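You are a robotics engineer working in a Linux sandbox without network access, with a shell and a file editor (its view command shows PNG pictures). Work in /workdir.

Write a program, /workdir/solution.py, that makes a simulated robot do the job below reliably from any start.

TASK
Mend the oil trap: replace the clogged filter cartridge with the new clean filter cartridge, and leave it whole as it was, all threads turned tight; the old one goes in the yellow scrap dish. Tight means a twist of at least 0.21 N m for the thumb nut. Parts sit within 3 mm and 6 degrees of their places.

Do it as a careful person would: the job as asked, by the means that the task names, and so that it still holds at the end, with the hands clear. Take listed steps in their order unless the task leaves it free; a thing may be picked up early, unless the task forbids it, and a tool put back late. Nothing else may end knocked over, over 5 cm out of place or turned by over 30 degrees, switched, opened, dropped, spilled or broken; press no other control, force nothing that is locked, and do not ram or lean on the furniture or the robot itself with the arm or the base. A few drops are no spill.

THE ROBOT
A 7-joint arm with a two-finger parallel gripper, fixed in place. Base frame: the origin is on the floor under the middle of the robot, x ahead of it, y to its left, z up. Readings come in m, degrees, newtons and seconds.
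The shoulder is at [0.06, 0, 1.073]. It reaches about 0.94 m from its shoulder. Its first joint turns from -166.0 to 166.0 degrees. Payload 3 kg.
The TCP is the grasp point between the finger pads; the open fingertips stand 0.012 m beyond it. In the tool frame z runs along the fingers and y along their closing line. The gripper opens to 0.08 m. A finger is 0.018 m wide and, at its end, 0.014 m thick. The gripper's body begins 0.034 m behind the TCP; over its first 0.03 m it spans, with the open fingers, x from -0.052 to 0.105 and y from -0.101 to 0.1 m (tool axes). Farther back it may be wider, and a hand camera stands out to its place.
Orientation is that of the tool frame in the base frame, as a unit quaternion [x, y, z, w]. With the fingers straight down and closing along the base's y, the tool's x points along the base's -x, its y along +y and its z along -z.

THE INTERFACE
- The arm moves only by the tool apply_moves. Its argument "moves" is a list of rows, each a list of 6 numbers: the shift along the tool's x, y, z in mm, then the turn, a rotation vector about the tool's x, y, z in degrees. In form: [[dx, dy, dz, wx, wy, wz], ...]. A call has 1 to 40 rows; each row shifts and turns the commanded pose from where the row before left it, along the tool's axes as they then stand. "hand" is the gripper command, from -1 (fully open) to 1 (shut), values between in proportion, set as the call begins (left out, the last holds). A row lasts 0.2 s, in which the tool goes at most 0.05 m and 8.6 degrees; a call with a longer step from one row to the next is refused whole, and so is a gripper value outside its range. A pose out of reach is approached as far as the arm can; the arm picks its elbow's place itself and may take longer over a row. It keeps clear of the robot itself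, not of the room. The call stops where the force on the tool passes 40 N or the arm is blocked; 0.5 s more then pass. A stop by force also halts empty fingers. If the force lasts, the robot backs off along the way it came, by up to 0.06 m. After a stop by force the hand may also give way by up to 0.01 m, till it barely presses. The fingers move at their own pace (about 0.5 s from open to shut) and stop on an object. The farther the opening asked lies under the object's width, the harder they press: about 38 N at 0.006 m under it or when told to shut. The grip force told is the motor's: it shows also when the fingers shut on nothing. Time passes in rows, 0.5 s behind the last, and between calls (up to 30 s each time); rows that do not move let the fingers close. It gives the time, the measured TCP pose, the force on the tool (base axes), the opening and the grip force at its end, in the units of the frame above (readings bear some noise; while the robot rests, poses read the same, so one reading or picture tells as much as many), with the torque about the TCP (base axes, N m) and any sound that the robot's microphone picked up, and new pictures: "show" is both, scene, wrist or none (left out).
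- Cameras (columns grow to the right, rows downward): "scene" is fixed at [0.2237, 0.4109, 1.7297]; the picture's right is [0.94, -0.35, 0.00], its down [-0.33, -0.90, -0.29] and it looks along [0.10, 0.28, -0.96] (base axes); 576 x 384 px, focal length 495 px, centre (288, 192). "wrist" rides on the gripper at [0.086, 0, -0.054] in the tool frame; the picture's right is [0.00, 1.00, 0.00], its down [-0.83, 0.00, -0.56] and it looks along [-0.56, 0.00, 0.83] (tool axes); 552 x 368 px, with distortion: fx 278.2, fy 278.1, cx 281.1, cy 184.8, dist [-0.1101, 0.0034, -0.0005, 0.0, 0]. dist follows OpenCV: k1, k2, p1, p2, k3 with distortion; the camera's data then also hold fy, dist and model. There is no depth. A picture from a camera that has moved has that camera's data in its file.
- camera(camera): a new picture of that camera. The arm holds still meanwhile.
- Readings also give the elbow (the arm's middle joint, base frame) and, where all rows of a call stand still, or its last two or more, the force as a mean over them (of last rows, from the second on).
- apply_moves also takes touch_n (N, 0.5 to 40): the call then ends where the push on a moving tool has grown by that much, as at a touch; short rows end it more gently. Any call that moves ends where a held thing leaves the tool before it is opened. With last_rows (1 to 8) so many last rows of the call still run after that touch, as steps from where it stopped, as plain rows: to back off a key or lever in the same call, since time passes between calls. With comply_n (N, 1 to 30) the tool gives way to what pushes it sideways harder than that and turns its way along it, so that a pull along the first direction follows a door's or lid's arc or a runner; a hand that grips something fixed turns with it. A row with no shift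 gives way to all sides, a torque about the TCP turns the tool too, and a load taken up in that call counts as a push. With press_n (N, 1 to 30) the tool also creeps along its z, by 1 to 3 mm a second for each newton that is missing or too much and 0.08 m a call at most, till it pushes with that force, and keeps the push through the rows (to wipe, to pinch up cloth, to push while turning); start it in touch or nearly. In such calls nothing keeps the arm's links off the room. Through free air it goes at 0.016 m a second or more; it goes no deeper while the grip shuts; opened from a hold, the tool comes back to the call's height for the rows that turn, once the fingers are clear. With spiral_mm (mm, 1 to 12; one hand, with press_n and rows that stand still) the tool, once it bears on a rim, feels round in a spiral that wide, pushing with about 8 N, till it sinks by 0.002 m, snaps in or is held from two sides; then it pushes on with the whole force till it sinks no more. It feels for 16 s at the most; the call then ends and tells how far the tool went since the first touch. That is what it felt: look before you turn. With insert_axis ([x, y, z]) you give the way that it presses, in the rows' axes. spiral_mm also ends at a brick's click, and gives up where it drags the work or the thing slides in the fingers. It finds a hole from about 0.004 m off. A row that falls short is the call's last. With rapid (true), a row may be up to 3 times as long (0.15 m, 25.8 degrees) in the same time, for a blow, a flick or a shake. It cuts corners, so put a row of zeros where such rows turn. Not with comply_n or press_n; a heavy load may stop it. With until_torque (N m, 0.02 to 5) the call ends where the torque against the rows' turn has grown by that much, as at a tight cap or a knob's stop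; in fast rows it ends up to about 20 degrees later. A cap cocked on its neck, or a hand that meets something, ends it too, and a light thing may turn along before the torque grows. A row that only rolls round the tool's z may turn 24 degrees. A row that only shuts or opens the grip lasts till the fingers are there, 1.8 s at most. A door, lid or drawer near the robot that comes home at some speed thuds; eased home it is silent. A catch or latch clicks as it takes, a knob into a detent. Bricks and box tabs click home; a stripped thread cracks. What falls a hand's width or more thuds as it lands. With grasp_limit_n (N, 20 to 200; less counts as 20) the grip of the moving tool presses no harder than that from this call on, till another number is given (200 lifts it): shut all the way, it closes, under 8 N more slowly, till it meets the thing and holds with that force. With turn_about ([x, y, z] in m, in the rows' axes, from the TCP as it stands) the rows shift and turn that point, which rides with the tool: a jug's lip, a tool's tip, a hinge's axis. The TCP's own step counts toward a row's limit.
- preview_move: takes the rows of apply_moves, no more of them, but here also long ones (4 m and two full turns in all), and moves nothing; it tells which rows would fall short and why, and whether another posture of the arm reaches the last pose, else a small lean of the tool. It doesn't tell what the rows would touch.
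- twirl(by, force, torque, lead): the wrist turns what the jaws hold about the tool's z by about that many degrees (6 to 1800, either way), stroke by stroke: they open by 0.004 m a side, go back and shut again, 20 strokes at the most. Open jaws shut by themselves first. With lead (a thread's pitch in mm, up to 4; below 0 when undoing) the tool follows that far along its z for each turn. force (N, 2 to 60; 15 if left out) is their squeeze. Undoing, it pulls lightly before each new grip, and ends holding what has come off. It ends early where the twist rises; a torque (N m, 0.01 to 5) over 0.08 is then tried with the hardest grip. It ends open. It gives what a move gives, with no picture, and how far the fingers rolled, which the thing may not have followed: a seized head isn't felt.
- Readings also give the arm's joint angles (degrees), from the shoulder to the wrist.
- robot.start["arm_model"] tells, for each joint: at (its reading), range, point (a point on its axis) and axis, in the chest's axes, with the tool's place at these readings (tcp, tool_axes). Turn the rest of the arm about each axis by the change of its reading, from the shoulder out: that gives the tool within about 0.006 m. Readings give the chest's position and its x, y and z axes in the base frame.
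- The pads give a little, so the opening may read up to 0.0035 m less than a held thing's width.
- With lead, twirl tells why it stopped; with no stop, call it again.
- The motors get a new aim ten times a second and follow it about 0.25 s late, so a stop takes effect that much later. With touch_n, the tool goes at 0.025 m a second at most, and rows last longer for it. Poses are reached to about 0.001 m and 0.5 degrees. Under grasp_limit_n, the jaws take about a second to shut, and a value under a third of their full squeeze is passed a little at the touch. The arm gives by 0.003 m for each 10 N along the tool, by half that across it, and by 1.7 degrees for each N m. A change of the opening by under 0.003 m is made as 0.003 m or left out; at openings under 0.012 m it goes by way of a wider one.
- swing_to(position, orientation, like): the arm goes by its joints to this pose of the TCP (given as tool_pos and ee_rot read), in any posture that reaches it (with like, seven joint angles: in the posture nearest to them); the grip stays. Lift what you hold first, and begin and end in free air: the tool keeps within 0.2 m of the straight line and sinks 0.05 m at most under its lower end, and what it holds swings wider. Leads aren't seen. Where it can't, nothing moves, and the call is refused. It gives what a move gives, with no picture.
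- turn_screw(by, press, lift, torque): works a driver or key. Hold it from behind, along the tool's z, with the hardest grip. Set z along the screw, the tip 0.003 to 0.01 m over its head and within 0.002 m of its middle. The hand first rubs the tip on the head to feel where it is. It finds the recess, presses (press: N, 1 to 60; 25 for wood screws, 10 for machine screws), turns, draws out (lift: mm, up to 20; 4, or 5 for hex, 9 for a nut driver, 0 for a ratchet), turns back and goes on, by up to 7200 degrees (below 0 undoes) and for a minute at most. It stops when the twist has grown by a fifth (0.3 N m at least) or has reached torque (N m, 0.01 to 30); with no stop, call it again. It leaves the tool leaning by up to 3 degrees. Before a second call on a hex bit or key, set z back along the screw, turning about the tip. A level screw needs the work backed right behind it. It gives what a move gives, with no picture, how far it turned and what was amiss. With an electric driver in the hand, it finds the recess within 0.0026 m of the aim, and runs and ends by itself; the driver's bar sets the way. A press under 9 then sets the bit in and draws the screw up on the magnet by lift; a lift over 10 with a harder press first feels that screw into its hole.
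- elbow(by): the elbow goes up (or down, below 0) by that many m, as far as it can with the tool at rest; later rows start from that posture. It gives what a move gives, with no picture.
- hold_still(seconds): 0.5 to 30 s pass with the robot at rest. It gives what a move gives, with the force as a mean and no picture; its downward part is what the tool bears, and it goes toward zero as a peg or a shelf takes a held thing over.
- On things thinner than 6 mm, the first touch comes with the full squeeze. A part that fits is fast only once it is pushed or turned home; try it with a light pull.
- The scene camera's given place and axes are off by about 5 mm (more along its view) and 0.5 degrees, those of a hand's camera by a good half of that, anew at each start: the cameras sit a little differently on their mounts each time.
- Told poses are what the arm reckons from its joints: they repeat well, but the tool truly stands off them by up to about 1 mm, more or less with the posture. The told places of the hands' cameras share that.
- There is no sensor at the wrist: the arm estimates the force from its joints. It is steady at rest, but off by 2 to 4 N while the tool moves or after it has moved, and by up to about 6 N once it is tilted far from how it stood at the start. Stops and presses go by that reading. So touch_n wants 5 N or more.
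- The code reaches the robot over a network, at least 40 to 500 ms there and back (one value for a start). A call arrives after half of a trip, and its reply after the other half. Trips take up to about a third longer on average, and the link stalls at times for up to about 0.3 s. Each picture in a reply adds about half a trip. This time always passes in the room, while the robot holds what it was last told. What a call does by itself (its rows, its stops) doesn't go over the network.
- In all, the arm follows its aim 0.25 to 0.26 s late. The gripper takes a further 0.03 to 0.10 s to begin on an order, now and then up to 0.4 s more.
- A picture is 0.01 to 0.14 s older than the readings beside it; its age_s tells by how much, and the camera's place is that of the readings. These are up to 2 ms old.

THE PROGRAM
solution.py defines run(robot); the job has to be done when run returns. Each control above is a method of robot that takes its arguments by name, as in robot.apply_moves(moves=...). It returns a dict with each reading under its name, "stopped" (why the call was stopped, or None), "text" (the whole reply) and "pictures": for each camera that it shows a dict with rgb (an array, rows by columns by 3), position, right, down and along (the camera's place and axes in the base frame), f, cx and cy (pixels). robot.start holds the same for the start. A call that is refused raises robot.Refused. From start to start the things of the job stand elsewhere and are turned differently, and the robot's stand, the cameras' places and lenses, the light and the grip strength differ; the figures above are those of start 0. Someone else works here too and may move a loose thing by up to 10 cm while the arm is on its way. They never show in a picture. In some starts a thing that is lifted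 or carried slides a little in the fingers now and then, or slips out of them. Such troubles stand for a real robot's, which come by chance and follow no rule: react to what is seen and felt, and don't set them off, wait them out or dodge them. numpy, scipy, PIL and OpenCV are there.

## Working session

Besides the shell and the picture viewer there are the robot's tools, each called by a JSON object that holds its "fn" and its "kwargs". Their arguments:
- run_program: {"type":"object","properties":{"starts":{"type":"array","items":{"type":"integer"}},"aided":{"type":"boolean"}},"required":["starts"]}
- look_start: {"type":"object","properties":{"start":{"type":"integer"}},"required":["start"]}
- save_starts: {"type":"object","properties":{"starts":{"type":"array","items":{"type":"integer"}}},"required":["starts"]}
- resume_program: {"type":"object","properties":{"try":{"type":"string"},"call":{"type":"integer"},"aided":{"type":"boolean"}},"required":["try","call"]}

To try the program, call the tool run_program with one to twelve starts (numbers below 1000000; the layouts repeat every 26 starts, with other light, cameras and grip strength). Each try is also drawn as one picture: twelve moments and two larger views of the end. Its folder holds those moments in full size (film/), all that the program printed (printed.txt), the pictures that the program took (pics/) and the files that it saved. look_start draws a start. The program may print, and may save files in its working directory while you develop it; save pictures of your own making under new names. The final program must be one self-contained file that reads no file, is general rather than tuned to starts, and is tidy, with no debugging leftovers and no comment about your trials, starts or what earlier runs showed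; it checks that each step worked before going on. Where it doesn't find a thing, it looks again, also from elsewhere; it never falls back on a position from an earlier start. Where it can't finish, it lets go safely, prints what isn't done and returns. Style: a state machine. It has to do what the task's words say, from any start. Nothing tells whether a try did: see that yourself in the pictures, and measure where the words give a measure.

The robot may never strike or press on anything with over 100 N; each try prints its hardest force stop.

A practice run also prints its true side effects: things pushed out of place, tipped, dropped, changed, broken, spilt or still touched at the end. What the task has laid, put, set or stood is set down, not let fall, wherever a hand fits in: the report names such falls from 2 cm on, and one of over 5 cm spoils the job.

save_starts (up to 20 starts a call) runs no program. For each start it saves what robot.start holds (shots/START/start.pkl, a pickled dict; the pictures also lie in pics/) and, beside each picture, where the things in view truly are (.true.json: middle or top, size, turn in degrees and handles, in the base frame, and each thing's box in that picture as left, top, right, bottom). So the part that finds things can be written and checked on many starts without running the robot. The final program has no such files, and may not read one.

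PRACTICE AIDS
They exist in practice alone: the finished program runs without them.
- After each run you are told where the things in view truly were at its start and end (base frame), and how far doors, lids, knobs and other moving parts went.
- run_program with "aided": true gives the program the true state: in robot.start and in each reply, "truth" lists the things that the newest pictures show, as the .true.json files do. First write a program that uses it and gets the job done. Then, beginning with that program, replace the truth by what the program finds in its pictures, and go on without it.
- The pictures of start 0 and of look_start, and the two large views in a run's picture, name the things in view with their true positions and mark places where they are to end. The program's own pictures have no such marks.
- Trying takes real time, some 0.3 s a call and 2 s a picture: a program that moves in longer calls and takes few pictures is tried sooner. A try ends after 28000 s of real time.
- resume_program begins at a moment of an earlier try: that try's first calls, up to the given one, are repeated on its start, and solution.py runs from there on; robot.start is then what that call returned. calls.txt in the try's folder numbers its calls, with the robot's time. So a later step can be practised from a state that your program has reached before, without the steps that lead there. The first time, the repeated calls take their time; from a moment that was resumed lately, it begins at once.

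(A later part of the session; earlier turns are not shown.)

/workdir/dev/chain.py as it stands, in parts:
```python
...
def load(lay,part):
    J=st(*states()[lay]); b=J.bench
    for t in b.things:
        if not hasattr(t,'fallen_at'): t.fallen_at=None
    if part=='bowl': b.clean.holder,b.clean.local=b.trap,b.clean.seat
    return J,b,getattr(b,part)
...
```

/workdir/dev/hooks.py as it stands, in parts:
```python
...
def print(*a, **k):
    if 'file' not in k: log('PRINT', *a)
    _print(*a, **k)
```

```bash
cd /workdir; cat src/e_arm.py
```

```text
# ------------------------------------------------------------------- the arm

SHOULDER = np.array([0.06, 0.0, 1.073])
UPPER_ARM, FOREARM, FOREARM_CRANK = 0.327, 0.393, 12.0
WRIST_BACK, WRIST_ASIDE = 0.207, 0.088  # where the wrist is, behind the fingers and beside their axis
DOWN = np.diag([-1.0, 1.0, -1.0])
STILL = [0.0] * 6
ROW_UNITS = np.array([1000, 1000, 1000, 1, 1, 1])
FULL_OPENING = 0.08
ROLL_RANGE = (-90, 180)  # headings that the last joint can hold, counted from the arm's own bearing
# Postures: the tool's place (outward and up from the shoulder), and the angles of shoulder, elbow and wrist.
PLAIN = (0.52, 0.0), (-8, 128, 60)
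FOLDED = (0.096, 0.332), (-60, 110, 130)


class Trouble(Exception):
    """A step did not work out."""


def tool_axes(heading, pitch=0.0):
    """The tool pointing down with its camera looking along a heading; pitch raises the camera."""
    return turn("z", heading) @ DOWN @ turn("y", pitch)


def azimuth(point):
    return bearing(point - SHOULDER)


def radius(points):
    return length((points - SHOULDER)[..., :2])


def heading_of(tool):
    return bearing(tool[:3, 1]) - 90


def roll_of(tool):
    middle = np.mean(ROLL_RANGE)
    return middle + wrap(heading_of(tool) - azimuth(tool[:3, 3]) - middle)


def span_to(tool):
    """The way from the shoulder to the wrist, along the tool's axis and across it."""
    shoulder = carry(inverse(tool), SHOULDER)
    return np.array([-shoulder[2] - WRIST_BACK, length(shoulder[:2]) - WRIST_ASIDE])


def overreach(tool):
    """How far a pose of the tool lies beyond the stretched arm."""
    return length(span_to(tool)) - 0.712


def forearm_dip(tool):
    """Degrees between the forearm and the way from the shoulder to the wrist."""
    span = length(span_to(tool))
    return np.degrees(np.arccos(min(1, (FOREARM ** 2 + span ** 2 - UPPER_ARM ** 2) / (2 * FOREARM * span))))


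def backbend(tool):
    """Degrees by which the hand is bent outward from the forearm."""
    return forearm_dip(tool) - bearing(span_to(tool))


def wrist_for(tool):
    """Roughly the pose of the wrist joint while the elbow is up; its z is the joint's axis."""
    wrist = tool @ frame(-WRIST_BACK * UP)
    for _ in range(2):
        rise = bearing((radius(wrist[:3, 3]), wrist[2, 3] - SHOULDER[2]))
        forearm = turn("yz", (forearm_dip(tool) + FOREARM_CRANK - rise, azimuth(wrist[:3, 3])))[:, 0]
        wrist = tool @ upright(0, 0, -WRIST_BACK, bearing(forearm @ tool[:3, :3])) \
            @ frame((-WRIST_ASIDE, 0, 0), turn("x", 90))
    return wrist


def drawn_in(tool):
    """The pose itself, or the next one toward the robot that is in reach."""
    return frame(-max(0, overreach(tool)) * 1.1 * turn("z", azimuth(tool[:3, 3]))[:, 0]) @ tool


def in_reach(tool):
    return overreach(tool) <= 0 and backbend(tool) < 12 and lean(tool) > 114 \
        and ROLL_RANGE[0] <= roll_of(tool) <= ROLL_RANGE[1]


def row_between(pose, other):
    return (step_between(pose, other) * ROW_UNITS).tolist()


def rows_between(start, goal, step):
    """Rows along a straight line, turning the way round that the last joint allows."""
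    begin, end = (azimuth(pose[:3, 3]) + roll_of(pose) for pose in (start, goal))
    end = begin + wrap(end - begin) if close_by(start, goal, np.inf, 20) else end
    tilt = turn("z", -begin) @ start[:3, :3]
    swing = Rotation.from_matrix(tilt.T @ turn("z", -end) @ goal[:3, :3]).as_rotvec(degrees=True)
    shift = (goal - start)[:3, 3]
    count = int(max(length(shift) / step, (abs(end - begin) + length(swing)) / 8)) + 1
    poses = [frame(start[:3, 3] + share * shift, turn("z", begin + share * (end - begin)) @ tilt)
             @ nudge(np.r_[0, 0, 0, share * swing]) for share in np.arange(1, count) / count]
    poses = [start, *(map(drawn_in, poses) if step > 0.01 else poses), goal]
    return [row_between(*pair) for pair in zip(poses, poses[1:])]


class Arm:
    """The moves of the arm and the gripper; aim is the commanded pose and pose the measured one."""

    def __init__(self, robot):
        self.robot = robot
        self.note(robot.start)
        self.aim = self.pose
        self.cramped = False  # whether its posture, or something at its links, has kept the arm from a pose

    def note(self, reading):
        self.reading = reading
        self.pose = frame(reading["tool_pos"], Rotation.from_quat(reading["ee_rot"]).as_matrix())
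        self.width = reading["width"]
        last_joint = reading["joint angles"][-1]
        self.roll = wrap(roll_of(self.pose) + last_joint) - last_joint

    def send(self, rows, **options):
        """Runs the rows; tells whether none of them was stopped."""
        for first in range(0, len(rows), 40):
            self.note(self.robot.apply_moves(moves=rows[first:first + 40], **options))
            self.cramped |= any(words in self.reading["text"] for words in ("out of reach", "blocked", "leant on"))
            if self.reading["stopped"] or "press_n" in options:
                self.aim = self.pose
                return not self.reading["stopped"]
        for row in rows:
            self.aim = self.aim @ nudge(row / ROW_UNITS)
        return True

    def rows_through(self, poses, step):
        """Rows from the aim through the poses, with a pause at each corner."""
        rows = []
        for start, goal in zip([self.aim, *poses], poses):
            rows += [STILL] * 2 * bool(rows) + rows_between(start, goal, step)
        return rows

    def trim(self):
        """The arm follows its aim with some play; in free air, half of the difference is taken for drift."""
        self.aim = blend(self.aim, self.pose, 0.5)

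    def go(self, *poses, step=0.035):
        """Goes through free air."""
        free = self.send(self.rows_through(poses, step))
        if free and not close_by(self.pose, poses[-1], 0.0015, 1):
            self.aim = self.pose
            free = self.send(self.rows_through(poses[-1:], 0.01))
        if not free or not close_by(self.pose, poses[-1], 0.004, 3):
            self.aim = self.pose
            raise Trouble(f"the arm did not get where it was sent ({self.reading['stopped'] or 'out of reach'})")
        self.cramped = False
        self.trim()

    def swing(self, way, posture):
        """Goes by the joints into a posture that points along a bearing; tells whether there was a way."""
        (out, up), (shoulder, elbow, wrist) = posture
        roll = np.clip(roll_of(self.pose), 0, 90)
        axes = Rotation.from_matrix(turn("z", way + roll - heading_of(self.pose)) @ self.pose[:3, :3])
        try:
            self.note(self.robot.swing_to(position=(SHOULDER + turn("z", way) @ (out, 0, up)).tolist(),
                                          orientation=axes.as_quat().tolist(),
                                          like=[way, shoulder, 0, elbow, 0, wrist, -roll]))
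        except self.robot.Refused:
            return False
        self.aim = self.pose
        return True

    def straighten(self, way):
        """Swings the arm from a high pose into its plain posture, pointing along a bearing. Where the camera's
        mast bars the way, the arm folds up over its shoulder to get past it."""
        self.cramped = False
        if not self.swing(way, PLAIN) \
                and any(self.swing(azimuth(self.pose[:3, 3]) + aside, FOLDED) for aside in (0, 25, -25)):
            self.swing(way, PLAIN)

    def feel(self, goal, force=7, slow=0.0):
        """Goes until something is touched, the last stretch slowly; tells whether it was."""
        for _ in range(3):
            shift = (self.aim - goal)[:3, 3]
            near = frame(shift * min(1.0, slow / max(length(shift), 1e-9))) @ goal
            if not self.send(rows_between(self.aim, near, 0.005) + rows_between(near, goal, 0.002), touch_n=force):
                return True
            if close_by(self.pose, goal, 0.006):
                self.trim()
                return False
            self.aim = self.pose
        return True

    def fingers(self, opening, squeeze=200, then=()):
        """Sets the opening, waits for the fingers, and then runs the rows."""
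        return self.send([STILL, *then], hand=max(-1, 1 - 2 * opening / FULL_OPENING), grasp_limit_n=squeeze)

    def rolling(self, degrees, rise=0.0):
        """Rows that turn the tool about its own axis, anticlockwise from above, and raise it."""
        count = int(abs(degrees) / 24.001) + 1
        return [[0.0, 0.0, float(-rise * 1000 / count), 0.0, 0.0, float(-degrees / count)]] * count
```

```bash
cd /workdir && ls runs/079_start516 runs/082_start516; cat runs/082_start516/printed.txt; sed -n '375,440p' runs/079_start516/calls.txt | cut -c1-220; ls dev
```

```text
runs/079_start516:
calls.txt
film
film.png
pics
printed.txt
solution.py

runs/082_start516:
calls.txt
film
film.png
pics
printed.txt
probe.pkl
solution.py
375 702.5 s apply_moves
376 706.5 s apply_moves
377 706.7 s camera
378 707.6 s apply_moves
379 709.9 s apply_moves
380 710.9 s apply_moves
381 711.0 s camera
382 714.2 s apply_moves
383 714.3 s camera
384 715.7 s apply_moves
385 729.8 s twirl
386 732.0 s apply_moves
387 733.1 s apply_moves
388 734.4 s apply_moves
389 741.3 s apply_moves
390 741.4 s camera
391 742.4 s apply_moves
392 744.6 s apply_moves
393 745.7 s apply_moves
394 745.8 s camera
395 749.1 s apply_moves
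396 749.3 s camera
397 750.6 s apply_moves
398 763.1 s twirl
399 765.4 s apply_moves
400 766.4 s apply_moves
401 767.7 s apply_moves
402 774.0 s apply_moves
403 774.1 s camera
404 775.1 s apply_moves
405 777.3 s apply_moves
406 778.3 s apply_moves
407 778.5 s camera
408 781.4 s apply_moves
409 781.6 s camera
410 783.0 s apply_moves
411 793.6 s twirl
412 795.9 s apply_moves
413 796.9 s apply_moves
414 797.7 s apply_moves
415 800.2 s apply_moves
416 800.3 s camera
417 801.3 s apply_moves
418 803.5 s apply_moves
419 804.6 s apply_moves
420 804.7 s camera
421 807.6 s apply_moves
422 807.8 s camera
423 809.2 s apply_moves
424 827.6 s twirl
425 829.8 s apply_moves
426 830.9 s apply_moves
427 832.9 s apply_moves
428 833.0 s camera
429 834.0 s apply_moves
430 834.1 s camera
431 835.7 s apply_moves
432 835.9 s camera
433 836.1 s camera
__pycache__
bad_0.pk
bad_1.pk
chain.py
chain2.py
chain3.py
chain4.py
cmp.py
drop.py
drop2.py
drop3.py
ed.py
fk.py
flip.py
held.py
hooks.py
last.sh
lg
lg.py
lib.py
mc.py
mc_0.pk
mc_1.pk
mcb.py
mcf.py
mcl.py
mct.py
mem.py
mk.py
mkdrop.sh
mont.py
off.py
pk.py
plan.py
probe.py
probe_show.py
r.py
rel.pk
slides.py
sup.py
t.py
tight.py
tight2.py
tight3.py
tight4.py
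tum.py
twirls.py
```

```bash
cd /workdir && cat dev/hooks.py; cat dev/twirls.py; python3 - <<'E'
import pickle
L=pickle.load(open('/workdir/runs/082_start516/probe.pkl','rb'))
for i in (0,43,44,60,70,80,100,110,-1): print(L[i],'\n')
E
```

```text
# ---------------------------------------------------------------- DEV HOOKS
import pickle, time, os, traceback
np.set_printoptions(precision=1, suppress=True, linewidth=200)
TRUE = {'scrap dish': 'yellow scrap dish', 'oil trap': 'oil trap base', 'clean cartridge': 'clean filter cartridge',
        'clogged cartridge': 'clogged filter cartridge', 'bowl': 'trap bowl', 'clamp bar': 'clamp bar',
        'first thumb nut': 'thumb nut', 'second thumb nut': 'thumb nut'}
class Dev: n = 0; t = 0; truth = []; job = None; last = {}; pic = None
def log(*a):
    with open('log.txt', 'a') as f: print(f'[{Dev.n} {Dev.t:.0f}]', *a, file=f)
def resid(thing, pose=None):
    pose = thing.pose if pose is None else pose
    ts = [t for t in Dev.truth if t['name'] == TRUE.get(thing.name)]
    if pose is None or not ts: return 'at %s' % (None if pose is None else pose[:3, 3] * 1e3)
    m = carry(pose, thing.shape.middle)
    if 'top' in ts[0]: m = pose[:3, 3] + UP * DISH_FLOOR
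    t = min(ts, key=lambda t: length(m - t.get('centre', t.get('top'))))
    e = (m - t.get('centre', t.get('top'))) * 1e3
    s = f"err {e} tilt {lean(pose):.1f}/{t.get('tilt')}"
    if not thing.shape.round: s += f" dyaw {wrap(bearing(pose[:3, 0]) - t['yaw'], 180):.1f}"
    if thing.shape is NUT: s += f" yaw {t['yaw']}"
    if thing.holder is Dev.job.arm: s += f" tool-err {Dev.job.arm.pose[:3, :3].T @ e} local {thing.local[:3, 3] * 1e3}"
    return s
def snapshot(job):
    b = job.bench
    things = {t.name: dict({k: v for k, v in vars(t).items() if k in ('local', 'seat', 'fallen_at', 'outlined')},
                           holder=None if t.holder is None else getattr(t.holder, 'name', 'arm')) for t in b.things + [b.board]}
    plain = lambda o: {k: v for k, v in vars(o).items() if v is None or isinstance(v, (np.ndarray, float, int, set, str))}
    return dict(things=things, corr=dict(job.eyes.corrections), eyes=plain(job.eyes), arm=plain(job.arm), job=plain(job),
                threads=plain(job.threads), state=job.state.name, step=job.step.name, truth=Dev.truth, n=Dev.n)
def restore(job, s, folder):
    b = job.bench; by = {t.name: t for t in b.things + [b.board]}; by['arm'] = job.arm; by[None] = None
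    for name, d in s['things'].items(): vars(by[name]).update(dict(d, holder=by[d['holder']]))
    job.eyes.corrections = dict(s['corr'])
    for o, k in ((job.eyes, 'eyes'), (job.arm, 'arm'), (job, 'job'), (job.threads, 'threads')): vars(o).update(s[k])
    job.state, job.step = State[s['state']], State[s['step']]
    if os.path.exists(folder + '/mat.pkl'):
        for picture, pose in pickle.load(open(folder + '/mat.pkl', 'rb')):
            v = View(picture); v.pose = pose; v.picture = picture; b.mat_views.append(v)
def watch(o):
    "logs true things that are not where the program thinks"
    b, arm = Dev.job.bench, Dev.job.arm
    if Dev.job.eyes.depth_doubt or 'tool_pos' not in o: return
    tool = frame(o['tool_pos'], Rotation.from_quat(o['ee_rot']).as_matrix())
    for thing in b.things:
        ts = [t for t in Dev.truth if t['name'] == TRUE[thing.name]]
        if thing.pose is None or not ts: continue
        carried = thing.holder is arm or thing.holder is not None and thing.holder.holder is arm
        if carried and thing.holder is not arm: continue
        pose = tool @ thing.local if carried else thing.pose
        m = carry(pose, thing.shape.middle) if thing is not b.dish else pose[:3, 3] + UP * DISH_FLOOR
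        t = min(ts, key=lambda t: length(m - t.get('centre', t.get('top'))))
        e = (t.get('centre', t.get('top')) - m) * 1e3
        if thing.shape is NUT and len(ts) < 2 and length(e) > 30: continue
        now = np.r_[tool[:3, :3].T @ e if carried else e, t.get('tilt', 0) - lean(pose)]
        was = Dev.last.get(thing.name, np.zeros(4))
        if length(now - was) > (2.2 if carried else 4) and length(now) > 2.2: log('!! TRUE', thing.name, 'in hand' if carried else 'at rest', now, t.get('centre'), t.get('tilt'), t.get('yaw'))
        if length(now - was) > (2.2 if carried else 4): Dev.last[thing.name] = now
class Proxy:
    def __init__(s, robot): s.robot, s.start, s.Refused = robot, robot.start, robot.Refused
    def __getattr__(s, name):
        def call(**kw):
            Dev.n += 1
            try: o = getattr(s.robot, name)(**kw)
            except s.Refused as e: log('REFUSED', name, e); raise
            Dev.t = o.get('time_s', Dev.t); Dev.truth = o.get('truth', Dev.truth)
            with open('raw.pk', 'ab') as f: pickle.dump((Dev.n, name, kw, {k: v for k, v in o.items() if k != 'pictures'}), f)
            watch(o)
            if name == 'camera': Dev.pic = o['pictures'][kw['camera']]
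            else:
                std = ('time_s', 'tool_pos', 'ee_rot', 'wrist_force', 'moment', 'width', 'grip_force', 'joint angles', 'elbow', 'chest position', 'chest axes', "joints allow a turn about the tool's z of", 'mean force', 'truth', 'stops so far')
                rows = kw.pop('moves', [])
                log('  .', name[:5], len(rows), np.sum(rows, 0) if rows else '', {k: np.round(v, 2).tolist() for k, v in kw.items()}, '->', np.array(o.get('tool_pos', 0)) * 1e3, 'F', o.get('wrist_force'), 'w', o.get('width'),
                    [l[:150] for l in o['text'].split('\n') if l.split(':')[0] not in std])
            return o
        return call
def hook(cls, name, describe):
    inner = getattr(cls, name)
    def outer(self, *a, **k):
        t0 = time.process_time(); r = inner(self, *a, **k); d = describe(self, r, *a, **k)
        if d is not None: log(name, d, '(%.1fs)' % (time.process_time() - t0))
        return r
    setattr(cls, name, outer)
def saved(eyes, view, camera='wrist'):
    view.picture = Dev.pic
    pickle.dump(dict(snapshot(Dev.job), camera=camera), open(f'v_{Dev.n:03d}.pkl', 'wb'))
def bested(eyes, r, view, thing, *a, **k): Dev.last.setdefault('best', []).append(round(float(r[0]), 2))
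def supports(): return Dev.last.pop('best', [])
def install():
    hook(Eyes, 'view', saved); hook(Eyes, 'best', bested)
    hook(Eyes, 'spot', lambda s, r, view, thing, *a, **k: f'{thing.name} {r:.2f} {supports()} {resid(thing)}')
    hook(Eyes, 'spot_tumbled', lambda s, r, looks, thing, c, reach: f'{thing.name} {r:.2f} {supports()} {resid(thing)} round {c.round(4).tolist()} {reach}')
    hook(Eyes, 'see_held', lambda s, r, view, thing: f'{thing.name} {r} {supports()} {resid(thing)}')
    hook(Eyes, 'see_seated', lambda s, r, view, thing, *a: f'{thing.name} {r} {supports()} {resid(thing)}')
    hook(Eyes, 'calibrate', lambda s, r, looks: f'{r} {np.array(row_between(np.eye(4), s.corrections["wrist"])).round(2).tolist()} {resid(s.bench.trap)}')
    hook(Threads, 'gauge', lambda s, r, nut, *a: f'{nut.name} height {height_of(nut) * 1e3:.2f} {resid(nut)}')
    hook(Handling, 'clasp', lambda s, r, thing: f'{thing.name} w {s.arm.width} {resid(thing)}')
    hook(Handling, 'lower', lambda s, r, thing, *a: f'{thing.name} above {r * 1e3:.1f} {resid(thing)}')
    hook(Handling, 'let_go', lambda s, r, thing, *a: f'{thing.name} {resid(thing)}')
    hook(Handling, 'seek', lambda s, r, thing, *a: f'{thing.name} {resid(thing)}')
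def run(robot):
    install(); Dev.truth = robot.start.get('truth', []); t0 = time.time()
    job = Dev.job = Job(Proxy(robot)); mats = 0
    if RESUME and robot.start['time_s'] > 0:
        s = pickle.load(open(RESUME, 'rb')); restore(job, s, os.path.dirname(RESUME)); Dev.n = s['n']
        if 'st_off' in RESUME: job.arm.note(robot.start); job.arm.aim = job.arm.pose
    try:
        while job.state is not State.DONE and job.state.name != STOP:
            log('=====', job.state.name); pickle.dump(snapshot(job), open(f'st_{Dev.n:03d}_{job.state.name}.pkl', 'wb'))
            if len(job.bench.mat_views) != mats:
                mats = len(job.bench.mat_views); pickle.dump([(v.picture, v.pose) for v in job.bench.mat_views], open('mat.pkl', 'wb'))
            job.advance()
    except Exception:
        print(traceback.format_exc()[-900:]); log(traceback.format_exc())
    print(f'calls {Dev.n} sim {Dev.t:.0f}s real {time.time() - t0:.0f}s cpu {time.process_time():.0f}s')
_print = print
def print(*a, **k):
    if 'file' not in k: log('PRINT', *a)
    _print(*a, **k)
import sys,glob,os,pickle,re,numpy as np
def raw(d):
    f=open(d+'/raw.pk','rb')
    while True:
        try: yield pickle.load(f)
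        except EOFError: return
for d in sorted(glob.glob('/workdir/runs/*')):
    if not os.path.exists(d+'/raw.pk') or os.path.basename(d)[:3]<sys.argv[1]: continue
    last=None; out=[]
    for n,name,kw,o in raw(d):
        if name=='twirl':
            g=lambda o:[t for t in o.get('truth',[]) if t['name']=='oil trap base']
            dy=g(o)[0]['yaw']-g(last)[0]['yaw'] if g(o) and g(last) else 0
            nut=lambda o:min([t for t in o.get('truth',[]) if t['name']=='thumb nut'] or [dict(yaw=0,centre=[0,0,0])],key=lambda t:np.linalg.norm(np.array(t['centre'])-last['tool_pos']))
            dn=(nut(o)['yaw']-nut(last)['yaw']-dy+180)%360-180
            out.append('%s%.2f r%s n%d t%d d%.0f'%('+' if 'rose to the torque' in o['text'] else '-',kw['torque'],re.search(r'rolled: ([-\d]+)',o['text']).group(1),dn,dy,1e3*np.linalg.norm(np.array(o['tool_pos'])-last['tool_pos'])))
        if 'tool_pos' in o: last=o
    if out: print(os.path.basename(d)[:3]+'/'+os.path.basename(d)[9:],' | '.join(out))
(0, 'undo', 0.01, -0.05, 0.028, {'name': 'thumb nut', 'centre': [0.364, 0.65, 0.841], 'size': [0.029, 0.029, 0.015], 'yaw': 162.0, 'tilt': 0, 'foot_top_z': [0.833, 0.849]}, {'name': 'oil trap base', 'centre': [0.419, 0.641, 0.787], 'size': [0.202, 0.092, 0.117], 'yaw': -9.0, 'tilt': 0, 'foot_top_z': [0.728, 0.845]}, {'name': 'clamp bar', 'centre': [0.419, 0.642, 0.827], 'size': [0.142, 0.026, 0.012], 'yaw': -9.0, 'tilt': 0, 'foot_top_z': [0.821, 0.834]}) 

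(0, 'do zero', 0, -0.1, 0.0424, {'name': 'thumb nut', 'centre': [0.367, 0.649, 0.841], 'size': [0.029, 0.029, 0.015], 'yaw': 134.0, 'tilt': 0, 'foot_top_z': [0.833, 0.848]}, {'name': 'oil trap base', 'centre': [0.421, 0.632, 0.787], 'size': [0.202, 0.092, 0.117], 'yaw': -17.0, 'tilt': 0, 'foot_top_z': [0.728, 0.845]}, {'name': 'clamp bar', 'centre': [0.421, 0.633, 0.827], 'size': [0.142, 0.026, 0.012], 'yaw': -18.0, 'tilt': 0, 'foot_top_z': [0.821, 0.833]}) 

(1, 'undo', 0.01, -0.11, 0.027, {'name': 'thumb nut', 'centre': [0.474, 0.616, 0.84], 'size': [0.029, 0.029, 0.015], 'yaw': 87.0, 'tilt': 0, 'foot_top_z': [0.833, 0.848]}, {'name': 'oil trap base', 'centre': [0.421, 0.633, 0.787], 'size': [0.202, 0.092, 0.117], 'yaw': -17.0, 'tilt': 0, 'foot_top_z': [0.728, 0.845]}, {'name': 'clamp bar', 'centre': [0.422, 0.633, 0.827], 'size': [0.142, 0.026, 0.012], 'yaw': -18.0, 'tilt': 0, 'foot_top_z': [0.821, 0.833]}) 

(1, 'undo', 4, -0.48, 0.0281, {'name': 'thumb nut', 'centre': [0.474, 0.616, 0.84], 'size': [0.029, 0.029, 0.015], 'yaw': 92.0, 'tilt': 0, 'foot_top_z': [0.833, 0.848]}, {'name': 'oil trap base', 'centre': [0.42, 0.631, 0.787], 'size': [0.202, 0.092, 0.117], 'yaw': -16.0, 'tilt': 0, 'foot_top_z': [0.728, 0.845]}, {'name': 'clamp bar', 'centre': [0.421, 0.631, 0.827], 'size': [0.142, 0.026, 0.012], 'yaw': -16.0, 'tilt': 0, 'foot_top_z': [0.821, 0.833]}) 

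(1, 'undo', 10, -0.47, 0.0265, {'name': 'thumb nut', 'centre': [0.473, 0.62, 0.841], 'size': [0.029, 0.029, 0.015], 'yaw': 96.0, 'tilt': 1, 'foot_top_z': [0.833, 0.848]}, {'name': 'oil trap base', 'centre': [0.419, 0.632, 0.787], 'size': [0.202, 0.092, 0.117], 'yaw': -12.0, 'tilt': 1, 'foot_top_z': [0.728, 0.846]}, {'name': 'clamp bar', 'centre': [0.419, 0.632, 0.827], 'size': [0.142, 0.026, 0.012], 'yaw': -13.0, 'tilt': 1, 'foot_top_z': [0.821, 0.834]}) 

(1, 'undo', 10, -0.21, 0.0265, {'name': 'thumb nut', 'centre': [0.468, 0.611, 0.84], 'size': [0.029, 0.029, 0.015], 'yaw': -164.0, 'tilt': 0, 'foot_top_z': [0.833, 0.848]}, {'name': 'oil trap base', 'centre': [0.464, 0.555, 0.786], 'size': [0.202, 0.092, 0.117], 'yaw': 86.0, 'tilt': 1, 'foot_top_z': [0.726, 0.846]}, {'name': 'clamp bar', 'centre': [0.464, 0.555, 0.827], 'size': [0.142, 0.026, 0.012], 'yaw': 86.0, 'tilt': 0, 'foot_top_z': [0.82, 0.833]}) 

(1, 'undo2', 10, -0.57, 0.0269, {'name': 'thumb nut', 'centre': [0.469, 0.608, 0.84], 'size': [0.029, 0.029, 0.015], 'yaw': -139.0, 'tilt': 1, 'foot_top_z': [0.833, 0.848]}, {'name': 'oil trap base', 'centre': [0.487, 0.556, 0.786], 'size': [0.202, 0.092, 0.117], 'yaw': 109.0, 'tilt': 1, 'foot_top_z': [0.725, 0.846]}, {'name': 'clamp bar', 'centre': [0.487, 0.556, 0.826], 'size': [0.142, 0.026, 0.012], 'yaw': 109.0, 'tilt': 1, 'foot_top_z': [0.819, 0.833]}) 

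(0, 'undo, other loose', 4, -0.11, 0.0279, {'name': 'thumb nut', 'centre': [0.466, 0.618, 0.84], 'size': [0.029, 0.029, 0.015], 'yaw': -154.0, 'tilt': 1, 'foot_top_z': [0.832, 0.848]}, {'name': 'oil trap base', 'centre': [0.469, 0.564, 0.786], 'size': [0.202, 0.092, 0.117], 'yaw': 94.0, 'tilt': 1, 'foot_top_z': [0.725, 0.846]}, {'name': 'clamp bar', 'centre': [0.469, 0.563, 0.826], 'size': [0.142, 0.026, 0.012], 'yaw': 94.0, 'tilt': 1, 'foot_top_z': [0.819, 0.833]}) 

(0, 'undo2 zero', 0, -0.15, 0.042, {'name': 'thumb nut', 'centre': [0.508, 0.591, 0.84], 'size': [0.029, 0.029, 0.015], 'yaw': -92.0, 'tilt': 0, 'foot_top_z': [0.833, 0.848]}, {'name': 'oil trap base', 'centre': [0.556, 0.563, 0.787], 'size': [0.202, 0.092, 0.117], 'yaw': 150.0, 'tilt': 0, 'foot_top_z': [0.728, 0.845]}, {'name': 'clamp bar', 'centre': [0.555, 0.563, 0.827], 'size': [0.142, 0.026, 0.012], 'yaw': 150.0, 'tilt': 0, 'foot_top_z': [0.821, 0.833]}) 
```

```bash
cd /workdir && python3 - <<'E'
import pickle,numpy as np
L=pickle.load(open('runs/082_start516/probe.pkl','rb'))
y0=L[0][5]['yaw']-L[0][6]['yaw']
R={n:np.array([((r[5]['yaw']-r[6]['yaw']-y0+180)%360-180,r[3],r[6]['yaw']) for r in L if r[0]==0 and r[1]==n][1:]) for n in('undo','do')}
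print(R['do'].T)
d=R['do'][R['do'][:,0]>-18]
pd,pu=np.polyfit(d[:,0],d[:,1],1),np.polyfit(R['undo'][:,0],R['undo'][:,1],1)
print('do',pd,'undo',pu,'half difference at 0:',(pd[1]-pu[1])/2)
E
for d in runs/079_*; do echo $d twirls $(grep -c twirl $d/calls.txt) calls $(wc -l < $d/calls.txt); done
python3 dev/twirls.py 063 | tail -40
```

```text
[[ 4.7e+01  4.3e+01  3.9e+01  3.5e+01  3.1e+01  2.7e+01  2.3e+01  1.9e+01
   1.5e+01  1.2e+01  8.0e+00  4.0e+00  0.0e+00 -4.0e+00 -8.0e+00 -1.1e+01
  -1.5e+01 -1.9e+01 -1.9e+01 -2.0e+01]
 [-3.0e-02  2.0e-02  1.2e-01  1.2e-01  1.8e-01  2.6e-01  3.1e-01  2.7e-01
   3.2e-01  2.3e-01  3.5e-01  3.8e-01  2.0e-01  3.2e-01  3.7e-01  2.8e-01
   2.8e-01  2.6e-01  1.7e-01  1.2e-01]
 [-9.0e+00 -9.0e+00 -9.0e+00 -9.0e+00 -9.0e+00 -9.0e+00 -9.0e+00 -9.0e+00
  -9.0e+00 -9.0e+00 -9.0e+00 -9.0e+00 -9.0e+00 -9.0e+00 -9.0e+00 -1.0e+01
  -1.0e+01 -1.0e+01 -1.4e+01 -1.7e+01]]
do [-0.00464925  0.30659131] undo [-1.71435937e-04 -1.71591261e-01] half difference at 0: 0.23909128774956334
runs/079_start512 twirls 4 calls 421
runs/079_start513 twirls 4 calls 412
runs/079_start514 twirls 5 calls 447
runs/079_start515 twirls 4 calls 399
runs/079_start516 twirls 4 calls 433
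runs/079_start517 twirls 5 calls 417
runs/079_start518 twirls 4 calls 405
runs/079_start519 twirls 4 calls 434
runs/079_start520 twirls 5 calls 438
runs/079_start521 twirls 4 calls 429
runs/079_start522 twirls 4 calls 441
runs/079_start523 twirls 6 calls 421
063/360 +0.30 r76 n-60 t1 d2 | +0.30 r150 n-106 t0 d1 | -0.45 r180 n0 t-1 d1 | -0.45 r180 n-4 t-1 d1
063/361 -0.30 r180 n-179 t0 d1 | +0.30 r2 n-9 t0 d0 | -0.30 r180 n-83 t-1 d1 | +0.30 r77 n-1 t0 d2 | -0.45 r180 n0 t-1 d2 | -0.45 r180 n-1 t0 d3
063/362 +0.30 r21 n-29 t0 d0 | -0.30 r180 n-54 t0 d1 | +0.30 r1 n-3 t0 d0 | -0.45 r180 n0 t0 d1 | -0.45 r180 n-2 t0 d1
063/363 +0.30 r100 n-93 t0 d1 | +0.30 r120 n-77 t0 d1 | -0.45 r180 n0 t-1 d1 | -0.45 r180 n0 t0 d0
063/364 +0.30 r84 n-41 t-1 d1 | +0.30 r1 n-6 t0 d0 | -0.45 r180 n-2 t0 d1 | +0.45 r41 n-10 t0 d1
063/365 +0.30 r66 n-34 t0 d1 | +0.30 r42 n-33 t0 d1 | -0.45 r180 n0 t0 d2 | -0.45 r180 n-7 t0 d1
063/366 -0.30 r180 n-177 t0 d1 | +0.30 r11 n-28 t0 d0 | +0.30 r162 n-123 t0 d1 | -0.45 r180 n0 t-1 d1 | -0.45 r180 n-1 t0 d0
063/367 -0.30 r180 n-45 t0 d1 | +0.30 r11 n0 t0 d0 | +0.30 r66 n-11 t0 d1 | -0.45 r180 n0 t-1 d1 | -0.45 r180 n-4 t0 d1
063/369 +0.30 r84 n-40 t0 d1 | +0.30 r72 n-65 t0 d0 | -0.45 r180 n-1 t0 d1 | -0.45 r180 n-5 t0 d1
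063/370 +0.30 r125 n-117 t0 d1 | +0.30 r100 n-80 t0 d1 | -0.45 r180 n-1 t0 d1 | -0.45 r180 n-8 t0 d1
063/371 +0.30 r64 n-89 t0 d1 | +0.30 r64 n-78 t0 d1 | -0.45 r180 n-1 t0 d1 | +0.45 r46 n-42 t0 d1
070/24 +0.30 r125 n-131 t0 d1 | -0.30 r180 n-80 t0 d1 | +0.30 r12 n-10 t0 d0 | -0.50 r180 n-1 t0 d1 | -0.50 r180 n0 t-1 d1
070/300 +0.30 r142 n-135 t1 d1 | -0.30 r180 n-107 t-1 d1 | +0.30 r12 n-3 t0 d1 | -0.50 r180 n1 t-1 d1 | -0.50 r180 n-5 t-1 d1
070/307 +0.30 r101 n-116 t1 d0 | +0.30 r63 n-37 t0 d1 | +0.50 r102 n0 t-2 d1 | -0.50 r180 n-3 t0 d0
070/314 +0.30 r1 n-2 t0 d1 | +0.30 r59 n-1 t0 d0 | -0.50 r180 n-6 t0 d2 | -0.50 r180 n1 t-1 d1
070/33 -0.30 r180 n-180 t0 d1 | -0.30 r180 n-66 t0 d1 | +0.30 r54 n-2 t0 d0 | -0.30 r180 n-76 t-1 d1 | +0.30 r1 n-2 t0 d0 | -0.50 r180 n-1 t0 d0 | -0.50 r180 n0 t-2 d1
070/331 -0.30 r180 n-155 t0 d1 | +0.30 r2 n-10 t0 d1 | +0.30 r64 n-47 t0 d1 | -0.50 r180 n1 t-1 d1 | -0.50 r180 n-1 t-1 d1
070/368 +0.30 r37 n-1 t0 d1 | +0.30 r22 n-3 t0 d0 | -0.50 r180 n0 t-1 d1 | -0.50 r180 n-19 t-1 d2
070/387 +0.30 r94 n-81 t0 d1 | +0.30 r84 n-34 t0 d1 | -0.50 r180 n-1 t0 d1 | -0.50 r180 n-4 t-2 d1
070/388 +0.30 r111 n-129 t0 d0 | +0.30 r115 n-102 t0 d1 | -0.50 r180 n-1 t0 d2 | -0.50 r180 n-41 t-1 d1
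070/393 +0.30 r84 n-32 t0 d1 | +0.30 r63 n-58 t0 d1 | +0.50 r96 n1 t-1 d1 | -0.50 r180 n-1 t0 d1
070/403 -0.30 r180 n-155 t0 d1 | +0.30 r2 n-10 t0 d1 | +0.30 r101 n-80 t0 d1 | -0.50 r180 n-1 t0 d1 | -0.50 r180 n-1 t-3 d1
```

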